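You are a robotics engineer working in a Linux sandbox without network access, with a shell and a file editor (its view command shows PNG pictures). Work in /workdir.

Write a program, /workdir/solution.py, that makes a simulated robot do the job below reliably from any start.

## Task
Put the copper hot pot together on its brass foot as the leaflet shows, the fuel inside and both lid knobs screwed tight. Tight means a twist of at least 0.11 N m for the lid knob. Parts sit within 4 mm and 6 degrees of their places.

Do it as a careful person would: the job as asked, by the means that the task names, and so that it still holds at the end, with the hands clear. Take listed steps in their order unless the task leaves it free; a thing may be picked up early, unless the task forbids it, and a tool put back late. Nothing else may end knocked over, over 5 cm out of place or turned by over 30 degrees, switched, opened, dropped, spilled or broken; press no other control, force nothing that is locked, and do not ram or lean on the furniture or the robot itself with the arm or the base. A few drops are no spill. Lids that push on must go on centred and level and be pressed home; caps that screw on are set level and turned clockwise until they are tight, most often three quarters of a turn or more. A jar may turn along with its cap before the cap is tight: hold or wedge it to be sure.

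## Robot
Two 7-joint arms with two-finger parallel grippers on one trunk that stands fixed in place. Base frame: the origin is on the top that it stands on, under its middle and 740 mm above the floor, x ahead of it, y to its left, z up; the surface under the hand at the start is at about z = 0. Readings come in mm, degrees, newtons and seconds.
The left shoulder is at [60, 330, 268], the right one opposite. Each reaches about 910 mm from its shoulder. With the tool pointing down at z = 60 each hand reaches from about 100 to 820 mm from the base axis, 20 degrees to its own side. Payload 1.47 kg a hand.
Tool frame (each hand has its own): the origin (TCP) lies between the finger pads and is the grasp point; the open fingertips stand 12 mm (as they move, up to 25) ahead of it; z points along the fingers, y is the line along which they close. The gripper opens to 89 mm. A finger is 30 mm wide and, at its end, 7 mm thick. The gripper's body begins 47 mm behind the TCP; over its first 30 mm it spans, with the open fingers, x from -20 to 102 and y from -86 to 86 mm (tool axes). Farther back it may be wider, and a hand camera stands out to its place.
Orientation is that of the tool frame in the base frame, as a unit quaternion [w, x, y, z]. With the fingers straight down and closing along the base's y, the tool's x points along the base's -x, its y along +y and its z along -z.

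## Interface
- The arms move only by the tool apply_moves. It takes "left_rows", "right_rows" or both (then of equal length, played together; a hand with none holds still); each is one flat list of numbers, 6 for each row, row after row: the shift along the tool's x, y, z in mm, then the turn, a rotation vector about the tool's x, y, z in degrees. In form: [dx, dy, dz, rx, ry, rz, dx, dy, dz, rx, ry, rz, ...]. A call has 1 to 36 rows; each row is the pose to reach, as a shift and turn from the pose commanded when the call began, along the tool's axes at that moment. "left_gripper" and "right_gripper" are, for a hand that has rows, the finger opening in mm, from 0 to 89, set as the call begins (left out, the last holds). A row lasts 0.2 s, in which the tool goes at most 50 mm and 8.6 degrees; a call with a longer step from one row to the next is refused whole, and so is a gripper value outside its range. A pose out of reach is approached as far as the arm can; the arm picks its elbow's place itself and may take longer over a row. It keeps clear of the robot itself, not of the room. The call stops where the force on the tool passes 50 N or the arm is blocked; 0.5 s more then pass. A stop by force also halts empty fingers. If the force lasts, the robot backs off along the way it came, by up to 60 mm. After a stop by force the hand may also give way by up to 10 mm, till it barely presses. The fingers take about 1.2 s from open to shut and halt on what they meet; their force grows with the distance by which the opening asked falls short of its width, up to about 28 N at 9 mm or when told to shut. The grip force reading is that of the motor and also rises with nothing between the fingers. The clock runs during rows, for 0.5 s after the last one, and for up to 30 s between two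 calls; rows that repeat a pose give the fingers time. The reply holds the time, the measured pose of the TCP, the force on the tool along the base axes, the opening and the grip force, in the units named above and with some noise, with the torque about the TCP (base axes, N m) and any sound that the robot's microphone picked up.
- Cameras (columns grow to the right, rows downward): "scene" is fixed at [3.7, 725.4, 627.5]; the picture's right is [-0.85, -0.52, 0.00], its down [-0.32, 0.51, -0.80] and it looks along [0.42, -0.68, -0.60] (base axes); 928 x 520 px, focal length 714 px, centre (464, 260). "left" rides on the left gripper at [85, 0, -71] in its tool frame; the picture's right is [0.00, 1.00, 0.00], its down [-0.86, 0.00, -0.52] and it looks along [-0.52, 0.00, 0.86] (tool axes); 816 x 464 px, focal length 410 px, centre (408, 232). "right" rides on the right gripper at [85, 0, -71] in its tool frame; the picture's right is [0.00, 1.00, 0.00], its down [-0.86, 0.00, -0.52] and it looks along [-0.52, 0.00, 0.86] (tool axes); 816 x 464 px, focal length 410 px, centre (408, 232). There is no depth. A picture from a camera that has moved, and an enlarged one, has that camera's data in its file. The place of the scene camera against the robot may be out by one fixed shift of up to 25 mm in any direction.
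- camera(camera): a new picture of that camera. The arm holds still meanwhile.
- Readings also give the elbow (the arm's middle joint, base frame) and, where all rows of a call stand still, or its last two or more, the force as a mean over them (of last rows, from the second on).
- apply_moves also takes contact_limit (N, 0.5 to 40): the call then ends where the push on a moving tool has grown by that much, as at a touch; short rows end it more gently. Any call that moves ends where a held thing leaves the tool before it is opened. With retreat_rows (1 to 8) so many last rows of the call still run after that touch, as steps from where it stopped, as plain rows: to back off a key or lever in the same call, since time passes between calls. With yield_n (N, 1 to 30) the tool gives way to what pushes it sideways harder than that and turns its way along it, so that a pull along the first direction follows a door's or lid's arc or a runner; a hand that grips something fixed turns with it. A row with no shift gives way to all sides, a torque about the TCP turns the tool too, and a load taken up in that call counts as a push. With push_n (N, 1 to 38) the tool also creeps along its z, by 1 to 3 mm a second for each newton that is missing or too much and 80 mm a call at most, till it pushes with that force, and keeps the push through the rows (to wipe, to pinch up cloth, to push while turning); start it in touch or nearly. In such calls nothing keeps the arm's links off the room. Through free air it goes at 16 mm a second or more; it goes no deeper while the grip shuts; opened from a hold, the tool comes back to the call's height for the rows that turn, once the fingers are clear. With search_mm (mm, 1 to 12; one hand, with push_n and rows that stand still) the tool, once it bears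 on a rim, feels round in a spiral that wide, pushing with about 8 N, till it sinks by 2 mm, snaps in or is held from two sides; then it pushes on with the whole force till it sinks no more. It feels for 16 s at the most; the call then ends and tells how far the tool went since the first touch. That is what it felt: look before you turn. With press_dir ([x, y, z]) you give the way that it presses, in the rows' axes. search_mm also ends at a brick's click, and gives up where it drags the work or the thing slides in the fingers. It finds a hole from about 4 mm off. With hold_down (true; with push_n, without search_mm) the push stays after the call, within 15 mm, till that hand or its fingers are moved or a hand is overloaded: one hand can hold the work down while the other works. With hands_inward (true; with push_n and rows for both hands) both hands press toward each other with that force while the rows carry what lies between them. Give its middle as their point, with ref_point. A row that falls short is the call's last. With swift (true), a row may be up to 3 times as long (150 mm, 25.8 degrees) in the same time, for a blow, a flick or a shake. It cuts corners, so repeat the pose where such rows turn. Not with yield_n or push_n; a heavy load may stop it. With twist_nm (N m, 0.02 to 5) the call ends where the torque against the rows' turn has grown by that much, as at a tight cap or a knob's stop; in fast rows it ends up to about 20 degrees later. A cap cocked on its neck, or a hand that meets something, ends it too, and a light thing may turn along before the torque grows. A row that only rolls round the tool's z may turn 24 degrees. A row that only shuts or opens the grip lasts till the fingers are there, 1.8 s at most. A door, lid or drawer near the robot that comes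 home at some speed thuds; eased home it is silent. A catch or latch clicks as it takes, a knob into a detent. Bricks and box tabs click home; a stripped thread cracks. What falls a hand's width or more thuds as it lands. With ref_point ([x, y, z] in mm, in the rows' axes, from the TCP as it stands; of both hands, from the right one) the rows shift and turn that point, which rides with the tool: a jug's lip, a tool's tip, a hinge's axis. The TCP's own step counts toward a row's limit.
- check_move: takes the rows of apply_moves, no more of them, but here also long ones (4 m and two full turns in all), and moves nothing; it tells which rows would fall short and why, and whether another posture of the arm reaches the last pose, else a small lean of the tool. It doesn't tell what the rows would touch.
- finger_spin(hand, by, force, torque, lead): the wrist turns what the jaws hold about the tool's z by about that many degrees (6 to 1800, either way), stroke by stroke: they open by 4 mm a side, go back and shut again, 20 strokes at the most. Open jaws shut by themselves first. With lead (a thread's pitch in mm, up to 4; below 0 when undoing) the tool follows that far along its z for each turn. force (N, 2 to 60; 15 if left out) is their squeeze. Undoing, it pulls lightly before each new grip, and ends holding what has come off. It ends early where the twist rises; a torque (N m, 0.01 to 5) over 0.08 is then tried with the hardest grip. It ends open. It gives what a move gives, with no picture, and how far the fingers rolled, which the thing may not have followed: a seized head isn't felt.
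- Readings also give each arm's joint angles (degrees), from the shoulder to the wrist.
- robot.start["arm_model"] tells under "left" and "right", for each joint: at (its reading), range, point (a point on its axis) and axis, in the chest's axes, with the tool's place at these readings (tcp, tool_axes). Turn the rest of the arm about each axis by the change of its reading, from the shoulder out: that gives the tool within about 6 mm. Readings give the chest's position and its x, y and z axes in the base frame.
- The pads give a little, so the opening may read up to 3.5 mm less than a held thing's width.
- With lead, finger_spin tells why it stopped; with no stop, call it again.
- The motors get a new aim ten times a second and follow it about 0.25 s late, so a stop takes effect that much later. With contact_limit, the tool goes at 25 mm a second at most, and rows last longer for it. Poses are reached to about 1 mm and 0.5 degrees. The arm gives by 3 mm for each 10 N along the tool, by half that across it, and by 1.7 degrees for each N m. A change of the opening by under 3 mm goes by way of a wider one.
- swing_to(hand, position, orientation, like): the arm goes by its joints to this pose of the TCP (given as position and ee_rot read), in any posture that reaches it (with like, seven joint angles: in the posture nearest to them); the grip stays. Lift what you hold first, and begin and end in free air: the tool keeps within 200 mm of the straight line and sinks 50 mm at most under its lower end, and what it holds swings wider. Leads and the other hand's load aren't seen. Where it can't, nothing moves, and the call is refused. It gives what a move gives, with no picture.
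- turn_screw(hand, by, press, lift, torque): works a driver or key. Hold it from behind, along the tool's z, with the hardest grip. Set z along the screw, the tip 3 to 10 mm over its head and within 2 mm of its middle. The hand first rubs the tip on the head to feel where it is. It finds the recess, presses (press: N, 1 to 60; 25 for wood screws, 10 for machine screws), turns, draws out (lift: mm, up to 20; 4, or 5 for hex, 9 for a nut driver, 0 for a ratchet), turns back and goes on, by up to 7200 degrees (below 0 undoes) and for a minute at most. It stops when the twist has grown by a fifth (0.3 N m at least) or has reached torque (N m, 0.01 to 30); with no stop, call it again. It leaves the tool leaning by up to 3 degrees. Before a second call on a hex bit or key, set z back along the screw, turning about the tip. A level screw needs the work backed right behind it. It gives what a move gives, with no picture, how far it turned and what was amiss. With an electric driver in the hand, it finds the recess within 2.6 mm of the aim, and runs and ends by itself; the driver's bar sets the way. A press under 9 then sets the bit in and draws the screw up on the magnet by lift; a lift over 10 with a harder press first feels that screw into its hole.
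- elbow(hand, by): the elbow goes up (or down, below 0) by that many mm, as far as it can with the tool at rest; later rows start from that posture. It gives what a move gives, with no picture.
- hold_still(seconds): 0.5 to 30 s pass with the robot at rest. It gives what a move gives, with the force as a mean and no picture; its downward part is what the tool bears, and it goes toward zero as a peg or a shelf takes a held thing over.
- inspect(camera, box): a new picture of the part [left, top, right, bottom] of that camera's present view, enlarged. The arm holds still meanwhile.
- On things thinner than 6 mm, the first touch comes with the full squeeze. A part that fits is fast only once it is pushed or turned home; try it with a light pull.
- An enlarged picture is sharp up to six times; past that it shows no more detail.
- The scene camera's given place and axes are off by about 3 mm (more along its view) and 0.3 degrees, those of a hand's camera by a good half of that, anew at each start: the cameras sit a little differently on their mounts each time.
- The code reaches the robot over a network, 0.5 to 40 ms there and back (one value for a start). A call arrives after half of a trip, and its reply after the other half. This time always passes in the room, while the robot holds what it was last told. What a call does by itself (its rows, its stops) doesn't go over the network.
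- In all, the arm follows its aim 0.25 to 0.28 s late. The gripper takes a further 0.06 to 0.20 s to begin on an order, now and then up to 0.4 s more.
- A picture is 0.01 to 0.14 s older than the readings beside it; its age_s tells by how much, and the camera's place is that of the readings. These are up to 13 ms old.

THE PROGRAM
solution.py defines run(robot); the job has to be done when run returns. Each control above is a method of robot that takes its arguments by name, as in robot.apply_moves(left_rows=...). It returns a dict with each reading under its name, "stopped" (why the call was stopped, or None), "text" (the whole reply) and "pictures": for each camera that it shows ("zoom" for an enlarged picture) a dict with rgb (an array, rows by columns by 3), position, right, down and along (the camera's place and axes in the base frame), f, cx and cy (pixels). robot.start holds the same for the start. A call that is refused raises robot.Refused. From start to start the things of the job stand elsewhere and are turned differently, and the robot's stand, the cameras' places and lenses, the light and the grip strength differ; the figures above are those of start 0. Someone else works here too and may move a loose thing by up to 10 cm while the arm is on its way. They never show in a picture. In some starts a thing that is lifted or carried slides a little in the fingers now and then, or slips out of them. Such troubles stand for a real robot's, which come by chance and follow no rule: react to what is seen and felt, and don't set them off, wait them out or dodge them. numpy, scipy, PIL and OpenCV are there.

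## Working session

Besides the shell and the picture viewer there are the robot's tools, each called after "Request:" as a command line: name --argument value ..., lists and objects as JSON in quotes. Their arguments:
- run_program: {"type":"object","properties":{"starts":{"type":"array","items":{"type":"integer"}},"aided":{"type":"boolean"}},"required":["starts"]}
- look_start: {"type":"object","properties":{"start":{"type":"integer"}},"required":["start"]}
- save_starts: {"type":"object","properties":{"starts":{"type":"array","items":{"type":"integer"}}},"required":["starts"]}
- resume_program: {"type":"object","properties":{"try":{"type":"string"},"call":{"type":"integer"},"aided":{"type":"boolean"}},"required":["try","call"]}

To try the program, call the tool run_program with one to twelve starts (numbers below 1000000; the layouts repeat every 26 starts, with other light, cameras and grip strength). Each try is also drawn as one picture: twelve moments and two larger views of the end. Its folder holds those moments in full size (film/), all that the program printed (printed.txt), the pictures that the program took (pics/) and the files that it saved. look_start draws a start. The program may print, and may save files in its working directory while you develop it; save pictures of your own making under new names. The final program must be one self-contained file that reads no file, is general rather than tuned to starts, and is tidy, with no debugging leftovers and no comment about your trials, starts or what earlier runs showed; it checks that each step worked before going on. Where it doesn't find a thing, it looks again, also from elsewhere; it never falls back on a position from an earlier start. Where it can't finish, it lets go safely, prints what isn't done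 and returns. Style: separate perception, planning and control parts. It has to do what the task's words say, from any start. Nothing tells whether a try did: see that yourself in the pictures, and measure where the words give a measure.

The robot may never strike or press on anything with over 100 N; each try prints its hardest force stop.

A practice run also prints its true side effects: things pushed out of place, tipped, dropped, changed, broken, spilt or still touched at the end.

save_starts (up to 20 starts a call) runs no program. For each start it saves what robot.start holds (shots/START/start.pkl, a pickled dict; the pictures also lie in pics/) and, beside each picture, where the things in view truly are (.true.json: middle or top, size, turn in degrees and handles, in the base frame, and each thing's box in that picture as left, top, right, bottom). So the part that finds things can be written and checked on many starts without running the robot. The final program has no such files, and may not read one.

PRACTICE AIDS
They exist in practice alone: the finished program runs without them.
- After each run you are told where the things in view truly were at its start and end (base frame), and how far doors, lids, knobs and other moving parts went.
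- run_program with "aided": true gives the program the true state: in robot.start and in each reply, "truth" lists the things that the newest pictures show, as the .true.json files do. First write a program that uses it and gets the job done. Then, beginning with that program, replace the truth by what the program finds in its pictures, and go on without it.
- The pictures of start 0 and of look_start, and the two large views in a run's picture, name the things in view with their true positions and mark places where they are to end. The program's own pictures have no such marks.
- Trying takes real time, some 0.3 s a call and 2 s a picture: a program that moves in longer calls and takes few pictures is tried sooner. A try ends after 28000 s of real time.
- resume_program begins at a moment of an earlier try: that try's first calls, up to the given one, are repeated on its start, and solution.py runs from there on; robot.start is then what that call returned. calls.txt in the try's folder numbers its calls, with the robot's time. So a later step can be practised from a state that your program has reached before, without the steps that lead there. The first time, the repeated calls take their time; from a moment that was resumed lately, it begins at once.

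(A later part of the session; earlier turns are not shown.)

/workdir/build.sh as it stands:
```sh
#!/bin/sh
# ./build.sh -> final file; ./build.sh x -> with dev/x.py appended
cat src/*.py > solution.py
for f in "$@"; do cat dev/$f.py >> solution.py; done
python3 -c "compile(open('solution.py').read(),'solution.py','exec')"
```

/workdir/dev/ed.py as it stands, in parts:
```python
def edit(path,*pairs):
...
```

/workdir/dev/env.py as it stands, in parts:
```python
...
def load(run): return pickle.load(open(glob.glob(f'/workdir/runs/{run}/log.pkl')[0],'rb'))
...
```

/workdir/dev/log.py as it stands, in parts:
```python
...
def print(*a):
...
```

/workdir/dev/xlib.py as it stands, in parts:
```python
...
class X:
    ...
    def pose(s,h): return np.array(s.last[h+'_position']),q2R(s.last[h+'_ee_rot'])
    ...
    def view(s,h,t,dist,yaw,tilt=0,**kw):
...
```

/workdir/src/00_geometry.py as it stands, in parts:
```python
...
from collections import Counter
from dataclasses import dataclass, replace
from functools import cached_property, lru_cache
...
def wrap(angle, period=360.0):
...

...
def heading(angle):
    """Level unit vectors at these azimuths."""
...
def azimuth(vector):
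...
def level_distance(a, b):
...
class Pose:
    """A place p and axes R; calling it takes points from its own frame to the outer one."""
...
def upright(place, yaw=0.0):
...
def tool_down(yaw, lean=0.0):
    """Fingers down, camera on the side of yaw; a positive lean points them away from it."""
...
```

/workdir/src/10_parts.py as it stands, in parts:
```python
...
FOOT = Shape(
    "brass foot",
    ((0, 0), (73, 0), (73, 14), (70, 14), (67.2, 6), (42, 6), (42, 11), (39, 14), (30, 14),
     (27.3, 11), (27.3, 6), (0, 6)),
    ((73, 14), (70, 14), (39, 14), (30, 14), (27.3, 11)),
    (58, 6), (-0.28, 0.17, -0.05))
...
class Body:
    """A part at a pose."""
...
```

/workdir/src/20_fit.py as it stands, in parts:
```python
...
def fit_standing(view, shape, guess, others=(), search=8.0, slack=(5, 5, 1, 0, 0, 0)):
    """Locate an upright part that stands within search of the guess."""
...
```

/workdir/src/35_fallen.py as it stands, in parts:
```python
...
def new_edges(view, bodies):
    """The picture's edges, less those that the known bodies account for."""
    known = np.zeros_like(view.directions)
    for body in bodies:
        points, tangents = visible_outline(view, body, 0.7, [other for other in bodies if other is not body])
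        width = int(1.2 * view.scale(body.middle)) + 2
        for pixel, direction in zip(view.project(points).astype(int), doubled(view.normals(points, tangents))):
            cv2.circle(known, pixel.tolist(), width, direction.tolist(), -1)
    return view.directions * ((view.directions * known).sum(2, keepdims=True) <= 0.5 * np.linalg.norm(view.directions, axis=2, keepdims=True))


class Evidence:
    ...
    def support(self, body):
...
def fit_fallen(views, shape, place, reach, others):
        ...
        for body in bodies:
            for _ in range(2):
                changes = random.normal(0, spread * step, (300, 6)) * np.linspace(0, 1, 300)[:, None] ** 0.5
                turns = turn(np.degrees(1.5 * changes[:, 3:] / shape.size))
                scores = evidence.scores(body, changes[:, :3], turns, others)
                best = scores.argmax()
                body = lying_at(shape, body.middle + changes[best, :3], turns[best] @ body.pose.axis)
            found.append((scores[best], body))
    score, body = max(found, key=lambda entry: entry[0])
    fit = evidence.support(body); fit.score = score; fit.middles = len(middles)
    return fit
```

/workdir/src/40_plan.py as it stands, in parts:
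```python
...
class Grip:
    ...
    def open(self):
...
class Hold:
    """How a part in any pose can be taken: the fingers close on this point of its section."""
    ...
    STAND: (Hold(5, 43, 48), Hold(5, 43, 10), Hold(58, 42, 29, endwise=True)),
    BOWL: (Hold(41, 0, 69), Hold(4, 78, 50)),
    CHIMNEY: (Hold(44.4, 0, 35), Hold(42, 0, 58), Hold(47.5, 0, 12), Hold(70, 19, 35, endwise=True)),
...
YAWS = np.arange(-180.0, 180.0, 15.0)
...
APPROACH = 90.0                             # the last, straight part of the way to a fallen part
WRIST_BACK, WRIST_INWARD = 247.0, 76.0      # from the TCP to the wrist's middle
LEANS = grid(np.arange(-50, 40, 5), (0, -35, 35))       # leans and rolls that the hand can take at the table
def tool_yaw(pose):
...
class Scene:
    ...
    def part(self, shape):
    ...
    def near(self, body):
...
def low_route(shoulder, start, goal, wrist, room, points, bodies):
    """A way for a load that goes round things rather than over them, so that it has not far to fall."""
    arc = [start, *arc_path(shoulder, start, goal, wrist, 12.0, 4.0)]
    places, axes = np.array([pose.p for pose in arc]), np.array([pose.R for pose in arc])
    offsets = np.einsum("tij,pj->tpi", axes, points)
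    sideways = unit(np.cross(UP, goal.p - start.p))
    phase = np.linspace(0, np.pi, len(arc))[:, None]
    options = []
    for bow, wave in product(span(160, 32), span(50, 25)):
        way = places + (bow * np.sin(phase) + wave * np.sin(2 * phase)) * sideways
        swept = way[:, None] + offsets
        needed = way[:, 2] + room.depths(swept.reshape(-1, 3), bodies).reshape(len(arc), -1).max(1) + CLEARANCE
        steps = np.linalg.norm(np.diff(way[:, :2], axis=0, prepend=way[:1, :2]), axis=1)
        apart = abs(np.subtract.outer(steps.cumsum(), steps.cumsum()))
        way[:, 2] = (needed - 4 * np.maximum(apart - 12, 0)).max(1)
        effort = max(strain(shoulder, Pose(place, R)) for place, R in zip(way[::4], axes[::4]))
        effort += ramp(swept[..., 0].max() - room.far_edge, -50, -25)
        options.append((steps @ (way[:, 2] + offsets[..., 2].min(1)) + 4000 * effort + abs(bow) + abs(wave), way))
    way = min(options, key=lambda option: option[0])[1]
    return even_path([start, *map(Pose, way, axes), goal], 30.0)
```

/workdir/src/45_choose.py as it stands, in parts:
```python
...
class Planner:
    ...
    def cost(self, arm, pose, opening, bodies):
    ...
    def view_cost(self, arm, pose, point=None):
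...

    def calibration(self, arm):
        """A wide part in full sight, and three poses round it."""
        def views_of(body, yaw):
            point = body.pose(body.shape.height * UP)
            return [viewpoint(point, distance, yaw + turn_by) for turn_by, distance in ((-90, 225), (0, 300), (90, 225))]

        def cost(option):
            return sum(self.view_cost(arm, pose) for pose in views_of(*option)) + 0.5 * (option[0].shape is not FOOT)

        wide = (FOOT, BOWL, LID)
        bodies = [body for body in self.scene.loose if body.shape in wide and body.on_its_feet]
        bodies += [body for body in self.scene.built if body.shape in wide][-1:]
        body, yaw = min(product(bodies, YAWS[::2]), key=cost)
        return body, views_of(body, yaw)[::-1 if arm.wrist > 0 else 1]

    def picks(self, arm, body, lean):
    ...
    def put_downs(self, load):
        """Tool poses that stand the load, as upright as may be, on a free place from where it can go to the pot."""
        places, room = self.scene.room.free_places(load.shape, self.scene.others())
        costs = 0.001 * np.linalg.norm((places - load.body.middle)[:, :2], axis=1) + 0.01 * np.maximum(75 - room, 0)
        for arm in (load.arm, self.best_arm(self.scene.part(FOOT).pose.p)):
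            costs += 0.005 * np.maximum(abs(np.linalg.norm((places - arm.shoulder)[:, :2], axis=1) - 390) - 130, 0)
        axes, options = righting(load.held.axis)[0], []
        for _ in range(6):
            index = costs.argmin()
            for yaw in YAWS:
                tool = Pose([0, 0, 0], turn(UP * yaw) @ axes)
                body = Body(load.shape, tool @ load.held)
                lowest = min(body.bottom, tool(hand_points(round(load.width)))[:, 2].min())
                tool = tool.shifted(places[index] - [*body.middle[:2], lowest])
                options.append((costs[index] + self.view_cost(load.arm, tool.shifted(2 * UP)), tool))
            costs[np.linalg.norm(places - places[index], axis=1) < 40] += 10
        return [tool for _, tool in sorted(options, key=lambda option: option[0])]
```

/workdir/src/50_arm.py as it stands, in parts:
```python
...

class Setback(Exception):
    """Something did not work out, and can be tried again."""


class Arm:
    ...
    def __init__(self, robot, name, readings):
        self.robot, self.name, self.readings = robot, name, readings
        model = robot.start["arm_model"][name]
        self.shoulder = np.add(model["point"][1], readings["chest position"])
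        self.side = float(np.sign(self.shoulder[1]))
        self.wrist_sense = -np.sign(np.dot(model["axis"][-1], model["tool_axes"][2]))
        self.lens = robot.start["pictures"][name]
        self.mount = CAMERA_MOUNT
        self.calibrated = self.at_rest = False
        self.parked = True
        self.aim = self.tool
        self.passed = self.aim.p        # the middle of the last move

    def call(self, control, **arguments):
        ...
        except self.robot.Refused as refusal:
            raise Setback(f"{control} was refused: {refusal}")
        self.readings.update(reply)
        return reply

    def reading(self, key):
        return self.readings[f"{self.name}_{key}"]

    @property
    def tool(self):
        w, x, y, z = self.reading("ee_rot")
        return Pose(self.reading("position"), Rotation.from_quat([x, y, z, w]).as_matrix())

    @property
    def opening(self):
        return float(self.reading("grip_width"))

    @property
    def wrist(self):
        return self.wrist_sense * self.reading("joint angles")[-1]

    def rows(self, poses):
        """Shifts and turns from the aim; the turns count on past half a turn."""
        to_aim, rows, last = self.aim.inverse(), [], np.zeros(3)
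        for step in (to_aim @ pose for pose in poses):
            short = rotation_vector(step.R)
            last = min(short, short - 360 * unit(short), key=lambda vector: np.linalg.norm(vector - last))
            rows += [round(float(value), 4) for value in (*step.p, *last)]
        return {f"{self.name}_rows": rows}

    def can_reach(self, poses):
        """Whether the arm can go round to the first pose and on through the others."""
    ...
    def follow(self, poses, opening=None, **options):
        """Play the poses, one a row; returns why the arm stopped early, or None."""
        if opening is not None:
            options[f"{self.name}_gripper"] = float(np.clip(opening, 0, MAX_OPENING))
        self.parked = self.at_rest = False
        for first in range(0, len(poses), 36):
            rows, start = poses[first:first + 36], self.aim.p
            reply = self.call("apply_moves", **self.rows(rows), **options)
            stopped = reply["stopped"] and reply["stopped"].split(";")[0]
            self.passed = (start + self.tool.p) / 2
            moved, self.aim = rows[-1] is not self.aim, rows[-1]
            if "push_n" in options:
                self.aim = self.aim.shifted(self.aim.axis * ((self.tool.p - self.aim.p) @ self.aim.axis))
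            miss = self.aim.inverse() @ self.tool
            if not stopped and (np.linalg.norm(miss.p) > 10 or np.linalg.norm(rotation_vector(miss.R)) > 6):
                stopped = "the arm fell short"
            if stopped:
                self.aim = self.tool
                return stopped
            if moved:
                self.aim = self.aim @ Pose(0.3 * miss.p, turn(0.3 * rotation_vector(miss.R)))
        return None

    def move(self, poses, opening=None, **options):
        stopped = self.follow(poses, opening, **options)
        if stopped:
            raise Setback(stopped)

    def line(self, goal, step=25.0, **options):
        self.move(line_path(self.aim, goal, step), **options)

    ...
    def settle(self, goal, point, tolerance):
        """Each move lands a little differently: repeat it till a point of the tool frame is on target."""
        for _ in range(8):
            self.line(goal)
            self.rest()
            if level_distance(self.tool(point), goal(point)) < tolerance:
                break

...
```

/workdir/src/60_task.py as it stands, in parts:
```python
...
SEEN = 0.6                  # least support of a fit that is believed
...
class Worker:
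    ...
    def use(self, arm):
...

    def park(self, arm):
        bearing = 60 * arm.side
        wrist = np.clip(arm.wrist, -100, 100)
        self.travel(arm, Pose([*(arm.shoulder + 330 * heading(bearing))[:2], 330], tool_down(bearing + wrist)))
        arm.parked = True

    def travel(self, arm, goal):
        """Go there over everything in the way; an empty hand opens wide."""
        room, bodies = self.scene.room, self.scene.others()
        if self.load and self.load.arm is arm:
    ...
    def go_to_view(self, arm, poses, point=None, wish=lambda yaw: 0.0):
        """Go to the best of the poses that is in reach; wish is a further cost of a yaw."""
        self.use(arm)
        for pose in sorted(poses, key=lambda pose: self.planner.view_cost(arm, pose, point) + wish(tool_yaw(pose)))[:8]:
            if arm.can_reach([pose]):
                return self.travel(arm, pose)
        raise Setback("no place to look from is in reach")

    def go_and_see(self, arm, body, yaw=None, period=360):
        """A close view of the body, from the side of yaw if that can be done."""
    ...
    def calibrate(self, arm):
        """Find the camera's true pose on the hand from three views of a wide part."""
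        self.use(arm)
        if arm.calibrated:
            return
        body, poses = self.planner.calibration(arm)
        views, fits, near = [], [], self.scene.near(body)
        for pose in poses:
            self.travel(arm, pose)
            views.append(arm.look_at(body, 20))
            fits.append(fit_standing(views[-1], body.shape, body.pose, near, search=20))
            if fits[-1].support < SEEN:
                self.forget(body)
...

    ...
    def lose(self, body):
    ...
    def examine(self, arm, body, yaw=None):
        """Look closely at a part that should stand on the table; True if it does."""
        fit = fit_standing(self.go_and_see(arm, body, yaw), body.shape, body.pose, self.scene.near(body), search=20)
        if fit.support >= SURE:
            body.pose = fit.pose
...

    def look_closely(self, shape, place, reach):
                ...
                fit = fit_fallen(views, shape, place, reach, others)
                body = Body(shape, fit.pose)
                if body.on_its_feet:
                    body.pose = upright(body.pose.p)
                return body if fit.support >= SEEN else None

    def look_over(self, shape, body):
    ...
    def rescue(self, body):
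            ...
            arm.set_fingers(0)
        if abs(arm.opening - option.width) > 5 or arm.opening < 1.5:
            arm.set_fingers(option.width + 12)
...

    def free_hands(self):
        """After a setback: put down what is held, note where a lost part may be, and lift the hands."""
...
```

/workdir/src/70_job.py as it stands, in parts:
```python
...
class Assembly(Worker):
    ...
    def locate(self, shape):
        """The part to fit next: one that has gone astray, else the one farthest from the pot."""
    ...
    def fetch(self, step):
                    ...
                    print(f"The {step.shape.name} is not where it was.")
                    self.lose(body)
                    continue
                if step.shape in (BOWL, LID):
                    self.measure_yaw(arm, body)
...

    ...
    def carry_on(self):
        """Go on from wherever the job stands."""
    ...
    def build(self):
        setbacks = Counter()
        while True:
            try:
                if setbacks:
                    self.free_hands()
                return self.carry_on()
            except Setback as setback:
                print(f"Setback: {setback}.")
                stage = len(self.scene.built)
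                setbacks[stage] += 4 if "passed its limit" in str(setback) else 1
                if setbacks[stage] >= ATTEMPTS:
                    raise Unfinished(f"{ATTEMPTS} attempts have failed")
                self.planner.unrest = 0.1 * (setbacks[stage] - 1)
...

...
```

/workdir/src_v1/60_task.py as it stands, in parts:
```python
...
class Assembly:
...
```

```bash
cd /workdir && cat dev/ed.py; cat > /tmp/e1.py <<'EOF'
exec(open('/workdir/dev/ed.py').read())
edit('src/35_fallen.py',
'''    score, body = max(found, key=lambda entry: entry[0])
    fit = evidence.support(body); fit.score = score; fit.middles = len(middles)
    return fit
''','''    return evidence.support(max(found, key=lambda entry: entry[0])[1])
''',
'''    return view.directions * ((view.directions * known).sum(2, keepdims=True) <= 0.5 * np.linalg.norm(view.directions, axis=2, keepdims=True))
''','''    explained = (view.directions * known).sum(2) > 0.5 * np.linalg.norm(view.directions, axis=2)
    return view.directions * ~explained[..., None]
''')
edit('src/45_choose.py',
'''    def calibration(self, arm):
        """A wide part in full sight, and three poses round it."""''','''    def calibrations(self, arm):
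        """Wide parts in full sight, each with three poses round it."""''',
'''        def cost(option):
            return sum(self.view_cost(arm, pose) for pose in views_of(*option)) + 0.5 * (option[0].shape is not FOOT)

''','',
'''        body, yaw = min(product(bodies, YAWS[::2]), key=cost)
        return body, views_of(body, yaw)[::-1 if arm.wrist > 0 else 1]
''','''        options = []
        for body, yaw in product(bodies, YAWS[::2]):
            poses = views_of(body, yaw)[::-1 if arm.wrist > 0 else 1]
            options.append((sum(self.view_cost(arm, pose) for pose in poses) + 0.5 * (body.shape is not FOOT), body, poses))
        return [option[1:] for option in sorted(options, key=lambda option: option[0]) if option[0] < 6]
''',
'''        costs = 0.001 * np.linalg.norm((places - load.body.middle)[:, :2], axis=1) + 0.01 * np.maximum(75 - room, 0)
''','''        costs = 0.001 * np.linalg.norm((places - load.body.middle)[:, :2], axis=1) + 0.01 * np.maximum(75 - room, 0)
        costs += 0.01 * np.maximum(TRUNK_ZONE - places[:, 0], 0)
''')
edit('src/40_plan.py',
'''WRIST_BACK,''' + ''' WRIST_INWARD = 247.0''','''TRUNK_ZONE = 260.0                          # nearer than this, the trunk is in the way of a leaning hand
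WRIST_BACK, WRIST_INWARD = 247.0''',
'Hold(41, 0, 69)','Hold(44, 0, 73)')
edit('src/50_arm.py',
'''    def line(self, goal''','''    def unwind(self, goal):
        """Swing to the goal in the arm's plainest posture."""
        x, y, z, w = Rotation.from_matrix(goal.R).as_quat()
        bearing = azimuth(goal.p - self.shoulder)
        like = [bearing, *PLAIN_POSTURE, self.wrist_sense * wrap(tool_yaw(goal) - bearing)]
        self.call("swing_to", hand=self.name, position=goal.p.tolist(), orientation=[w, x, y, z], like=like)
        self.aim, self.at_rest = self.tool, False

    def line(self, goal''',
'''class Setback(Exception):
    """Something did not work out, and can be tried again."""
''','''PLAIN_POSTURE = (-25.0, 0.0, 125.0, 0.0, 80.0)      # joints 2 to 6 with the hand upright at middle reach


class Setback(Exception):
    """Something did not work out, and can be tried again."""


class OutOfReach(Setback):
    """The arm does not get there from the posture that it is in."""
''',
'''                stopped = "the arm fell short"
''','''                stopped = FELL_SHORT
''',
'''            raise Setback(stopped)
''','''            raise (OutOfReach if stopped == FELL_SHORT else Setback)(stopped)
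''',
'''PLAIN_POSTURE = (''','''FELL_SHORT = "the arm fell short"
PLAIN_POSTURE = (''')
edit('src/60_task.py',
'''    def park(self, arm):
        bearing = 60 * arm.side
        wrist = np.clip(arm.wrist, -100, 100)
        self.travel(arm, Pose([*(arm.shoulder + 330 * heading(bearing))[:2], 330], tool_down(bearing + wrist)))
        arm.parked = True
''','''    def park(self, arm):
        bearing = 60 * arm.side
        goal = Pose([*(arm.shoulder + 330 * heading(bearing))[:2], 330], tool_down(bearing + np.clip(arm.wrist, -100, 100)))
        try:
            self.travel(arm, goal)
        except OutOfReach:
            arm.unwind(goal)
        arm.parked = True
''',
'''raise Setback("no place to look from is in reach")''','''raise OutOfReach("no place to look from is in reach")''',
'''        """Find the camera's true pose on the hand from three views of a wide part."""
        self.use(arm)
        if arm.calibrated:
            return
        body, poses = self.planner.calibration(arm)
''','''        """Find the camera's true pose on the hand from three views of a wide part, if one is in reach."""
        self.use(arm)
        for body, poses in [] if arm.calibrated else self.planner.calibrations(arm)[:6]:
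            if all(arm.can_reach([pose]) for pose in poses):
                break
        else:
            return
''',
'''        fit = fit_standing(self.go_and_see(arm, body, yaw), body.shape, body.pose, self.scene.near(body), search=20)
''','''        guess = upright(body.pose.p, body.pose.yaw)
        fit = fit_standing(self.go_and_see(arm, body, yaw), body.shape, guess, self.scene.near(body), search=20)
''',
'''                body = Body(shape, fit.pose)
                if body.on_its_feet:
                    body.pose = upright(body.pose.p)
                return body if fit.support >= SEEN else None
''','''                return Body(shape, fit.pose) if fit.support >= SEEN else None
''',
'abs(arm.opening - option.width) > 5 or','abs(arm.opening - option.width) > 6 or')
edit('src/70_job.py',
'''        for _ in range(8):
            body = self.locate(step.shape)
            if body.on_its_feet:
''','''        doubted = []            # places where it seemed to stand, but did not
        for _ in range(8):
            body = self.locate(step.shape)
            if body.on_its_feet and all(level_distance(body.pose.p, place) > 8 for place in doubted[-1:]):
''',
'''                    self.lose(body)
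                    continue
''','''                    doubted.append(body.pose.p)
                    self.lose(body)
                    continue
''',
'''                if setbacks:
                    self.free_hands()
                return self.carry_on()
            except Setback as setback:
                print(f"Setback: {setback}.")
''','''                if setbacks:
                    self.free_hands()
                if cramped:
                    self.use(None)
                return self.carry_on()
            except Setback as setback:
                print(f"Setback: {setback}.")
                cramped = isinstance(setback, OutOfReach)
''',
'''        setbacks = Counter()
''','''        setbacks, cramped = Counter(), False
''')
EOF
python3 /tmp/e1.py; cat src/20_fit.py | sed -n 1,302p | grep -n "def fit_standing" -A32
```

```text
def edit(path,*pairs):
    path='/workdir/'+path; s=open(path).read()
    for a,b in zip(pairs[::2],pairs[1::2]):
        assert s.count(a)==1,(s.count(a),a[:80])
        s=s.replace(a,b)
    open(path,'w').write(s)
def between(path,start,end,new):
    path='/workdir/'+path; s=open(path).read(); i=s.index(start); j=s.index(end,i) if end else len(s)
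    open(path,'w').write(s[:i]+new+s[j:])
229:def fit_standing(view, shape, guess, others=(), search=8.0, slack=(5, 5, 1, 0, 0, 0)):
230-    """Locate an upright part that stands within search of the guess."""
231-    step = max(search / 16, 0.5)
232-    fits = []
233-    for _, rough in best_shifts(view, shape, guess, others, grid(span(search, step), span(search, step), [0]), step, 3):
234-        near = grid(span(step + 0.5, 0.5), span(step + 0.5, 0.5), span(min(2 * slack[2], 3), 1.0))
235-        for _, close in best_shifts(view, shape, rough, others, near, 0.5):
236-            fits.append(refine(view, shape, close, others, slack))
237-    return best_fit(fits, guess)
238-
239-
240-def fit_held(view, shape, guess, others=(), search=3.0, swing=0.0):
241-    """Locate a part between the fingers, where it can slide along the pads and swing about them."""
242-    frame = view.tool.R
243-    pivot = view.tool(UP * (fingertip_reach(view.opening) - 5))
244-    shifts = grid(span(search, 0.75), span(0.75, 0.75), span(search, 0.75)) @ frame.T
245-    rough = [found for angle in span(swing, 3.0)
246-             for found in best_shifts(view, shape, guess.turned(turn(frame[:, 1] * angle), pivot), others, shifts, 0.75, 2)]
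247-    rough.sort(key=lambda found: -found[0])
248-    return best_fit([refine(view, shape, pose, others, (3, 1, 3, 2, 4, 0), frame) for _, pose in rough[:4]], guess)
249-
250-
251-def rod_outlines(view, rod, pose, yaws, bodies):
252-    """For each yaw of the part: pixels and normals of its two rods' outlines, and which are in sight."""
253-    turns = pose.R @ turn(np.add.outer(yaws, (0, 180)).reshape(-1, 1) * UP)
254-    middles = np.einsum("tij,pj->tpi", turns, rod.points) + pose.p
255-    tangents = unit(np.gradient(middles, axis=1))
256-    sideways = rod.radius * unit(np.cross(tangents, middles - view.camera.p))
257-    points = np.stack([middles + sideways, middles - sideways], 1).reshape(len(yaws), 2, -1, 3)
258-    tangents = np.stack([tangents, tangents], 1).reshape(points.shape)
259-    seen = view.sees(points.reshape(-1, 3), bodies).reshape(points.shape[:-1])
260-    return view.project(points), view.normals(points, tangents), seen
261-
```

```bash
cd /workdir && cat > /tmp/e2.py <<'EOF'
exec(open('/workdir/dev/ed.py').read())
edit('src/60_task.py',
'''        try:
            self.travel(arm, goal)
        except OutOfReach:
            arm.unwind(goal)
''','''        with suppress(OutOfReach):
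            self.travel(arm, goal)
        if arm.is_contorted or np.linalg.norm(arm.tool.p - goal.p) > 10:
            arm.unwind(goal)
''')
edit('src/00_geometry.py','from dataclasses','from contextlib import suppress\nfrom dataclasses')
edit('src/50_arm.py','''    def rows(self''','''    @property
    def is_contorted(self):
        return abs(np.subtract(self.reading("joint angles")[1:6], PLAIN_POSTURE)).max() > 70

    def rows(self''')
EOF
python3 /tmp/e2.py; cat dev/res.py | head -30; grep -n " 44[2-4]\.[0-9]" runs/018_start4/calls.txt | cut -c1-100 | head -5
cat > dev/t1.py <<'EOF'

def run(robot):
    job=Assembly(robot); arm=job.arms[0]; arm.parked=False
    job.scene.room.heights=job.scene.room.heights*0
    job.use(None)
    builtins.print(arm.readings['text'][:600], arm.wrist, arm.reading('joint angles'))
EOF
```

```text
# ---- dev: resume support ----
import pickle
np.set_printoptions(precision=1,suppress=True,linewidth=200)
def resumed(robot):
    robot.start['pictures']={h:dict(rgb=np.zeros((464,816,3)),f=410.2,cx=408,cy=232) for h in ('left','right')}
    robot.start.setdefault('arm_model',{'left':{'point':[0,[60,330,0]],'axis':[[0,0,1]],'tool_axes':[0,0,[0,0,-1]]},'right':{'point':[0,[60,-330,0]],'axis':[[0,0,-1]],'tool_axes':[0,0,[0,0,-1]]}})
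    rd=dict(robot.start); return Arm(robot,'left',rd),Arm(robot,'right',rd)
def J(a): return f"{a.tool.p} J {a.reading('joint angles')} elbow {a.reading('elbow')}"
381:381 442.1 s apply_moves
382:382 442.1 s check_move
383:383 443.5 s apply_moves
384:384 444.2 s apply_moves
385:385 444.3 s check_move
```

```bash
cd /workdir && python3 -c "
import pickle
s=pickle.load(open('shots/0/start.pkl','rb'))
print(s['arm_model']['left']['axis'][0],s['arm_model']['left']['axis'][-1])"; cat > /tmp/e3.py <<'EOF'
exec(open('/workdir/dev/ed.py').read())
edit('src/50_arm.py','like = [bearing, ','like = [self.base_sense * bearing, ',
'''        self.wrist_sense =''','''        self.base_sense = np.sign(model["axis"][0][2])
        self.wrist_sense =''')
EOF
python3 /tmp/e3.py
cat > dev/t1.py <<'EOF'

def run(robot):
    robot.start['pictures']={h:dict(rgb=np.zeros((464,816,3)),f=410.2,cx=408,cy=232) for h in ('left','right')}
    robot.start.setdefault('arm_model',{'left':{'point':[0,[60,330,0]],'axis':[[0,0,-1],[0,0,1]],'tool_axes':[0,0,[0,0,-1]]},'right':{'point':[0,[60,-330,0]],'axis':[[0,0,1],[0,0,-1]],'tool_axes':[0,0,[0,0,-1]]}})
    job=Assembly(robot); arm=job.arms[0]; arm.parked=False
    job.scene.room.heights=job.scene.room.heights*0
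    job.use(None)
    builtins.print(arm.readings['text'][:300], arm.wrist, arm.reading('joint angles'))
    arm=job.arms[1]; arm.unwind(Pose([330,500,330],tool_down(70)))
    builtins.print(arm.readings['text'][:300], arm.wrist, arm.reading('joint angles'))
EOF
./build.sh log t1
```

```text
[0.0, 0.0, -1.0] [-0.0001, 0.0, 1.0]
```

Request:
resume_program --try "018_start4" --call 384

```text
start 4: the program ran to its end; ended at 459 s after 3 calls; force stops 0; side effects: none; picture: runs/019_start4/film.png
truly, at the start (base frame, mm): brass foot middle [222.0, 51.0, 7.0], turned 161.0 degrees; fuel cup middle [387.0, 238.0, 11.0], turned 6.0 degrees; fuel tablet middle [488.0, -118.0, 9.0], turned 90.0 degrees; vented stand middle [461.0, 337.0, 29.0], turned 89.0 degrees; copper bowl middle [226.0, 259.0, 38.0], turned 14.0 degrees; copper chimney middle [385.0, 103.0, 35.0], turned -5.0 degrees; ring lid middle [327.0, -240.0, 16.0], turned -59.0 degrees; brass damper middle [370.0, -13.0, 16.0], turned -4.0 degrees; lid knob middle [551.0, -204.0, 13.0], turned -3.0 degrees; lid knob middle [435.0, 34.0, 13.0], turned -34.0 degrees; copper pot leaflet middle [629.0, 84.0, 133.0], turned -88.0 degrees; slotted divider middle [346.0, -386.0, 37.0], turned 0.0 degrees; slotted divider middle [346.0, -421.0, 37.0], turned 0.0 degrees; slotted divider middle [346.0, -456.0, 37.0], turned 0.0 degrees; divider rack middle [346.0, -439.0, 14.0], turned -90.0 degrees; slotted divider middle [346.0, -491.0, 37.0], turned 0.0 degrees
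truly, at the end (base frame, mm): brass foot middle [222.0, 51.0, 7.0], turned 161.0 degrees; fuel cup middle [333.0, 142.0, 11.0], turned -16.0 degrees; fuel tablet middle [222.0, 49.0, 15.0], turned 73.0 degrees; vented stand middle [368.0, 342.0, 29.0], turned 86.0 degrees; copper bowl middle [223.0, 52.0, 52.0], turned -30.0 degrees; copper chimney middle [401.0, 271.0, 23.0], turned 171.0 degrees; ring lid middle [327.0, -240.0, 16.0], turned -59.0 degrees; brass damper middle [370.0, -13.0, 16.0], turned -4.0 degrees; lid knob middle [551.0, -204.0, 13.0], turned -3.0 degrees; lid knob middle [435.0, 34.0, 13.0], turned -34.0 degrees; bitter melon ring middle [302.0, 508.0, 13.0], turned 124.0 degrees; bitter melon ring middle [375.0, 508.0, 13.0], turned 141.0 degrees; pierced corn round middle [302.0, 582.0, 17.0], turned 124.0 degrees; pierced corn round middle [375.0, 582.0, 17.0], turned 141.0 degrees; bitter melon ring middle [229.0, 508.0, 13.0], turned 107.0 degrees; food tray middle [266.0, 545.0, 6.0], turned -90.0 degrees
time: 455.7
left_position: [226.3, 613.4, 329.8]
left_ee_rot: [0.0, 0.939, -0.343, -0.001]
left_ft_force: [0.7, 0.0, -0.1]
left_wrist_torque: [-0.02, -0.03, 0.0]
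left_grip_width: 88.8
left_finger_force: 0.0
left_joint angles: [-44.4, -30.0, -11.4, 127.5, -5.9, 82.1, -93.6]
left_elbow: [-21.6, 266.4, -22.5 [-58.8, -29.1, -1.0, 127.4, -0.3, 81.6, 22.5]
time: 459.0
left_position: [330.1, 499.8, 329.9]
left_ee_rot: [-0.002, 0.819, 0.574, 0.0]
left_ft_force: [0.1, 0.6, -0.2]
left_wrist_torque: [0.03, -0.02, -0.01]
left_grip_width: 88.8
left_finger_force: 0.0
left_joint angles: [-32.0, -31.2, 0.0, 128.9, -0.2, 82.3, 38.1]
left_elbow: [-32.9, 275.1, 54 38.1 [-32.0, -31.2, 0.0, 128.9, -0.2, 82.3, 38.1]
```

```bash
cd /workdir && ./build.sh log
```

```text
(no output)
```

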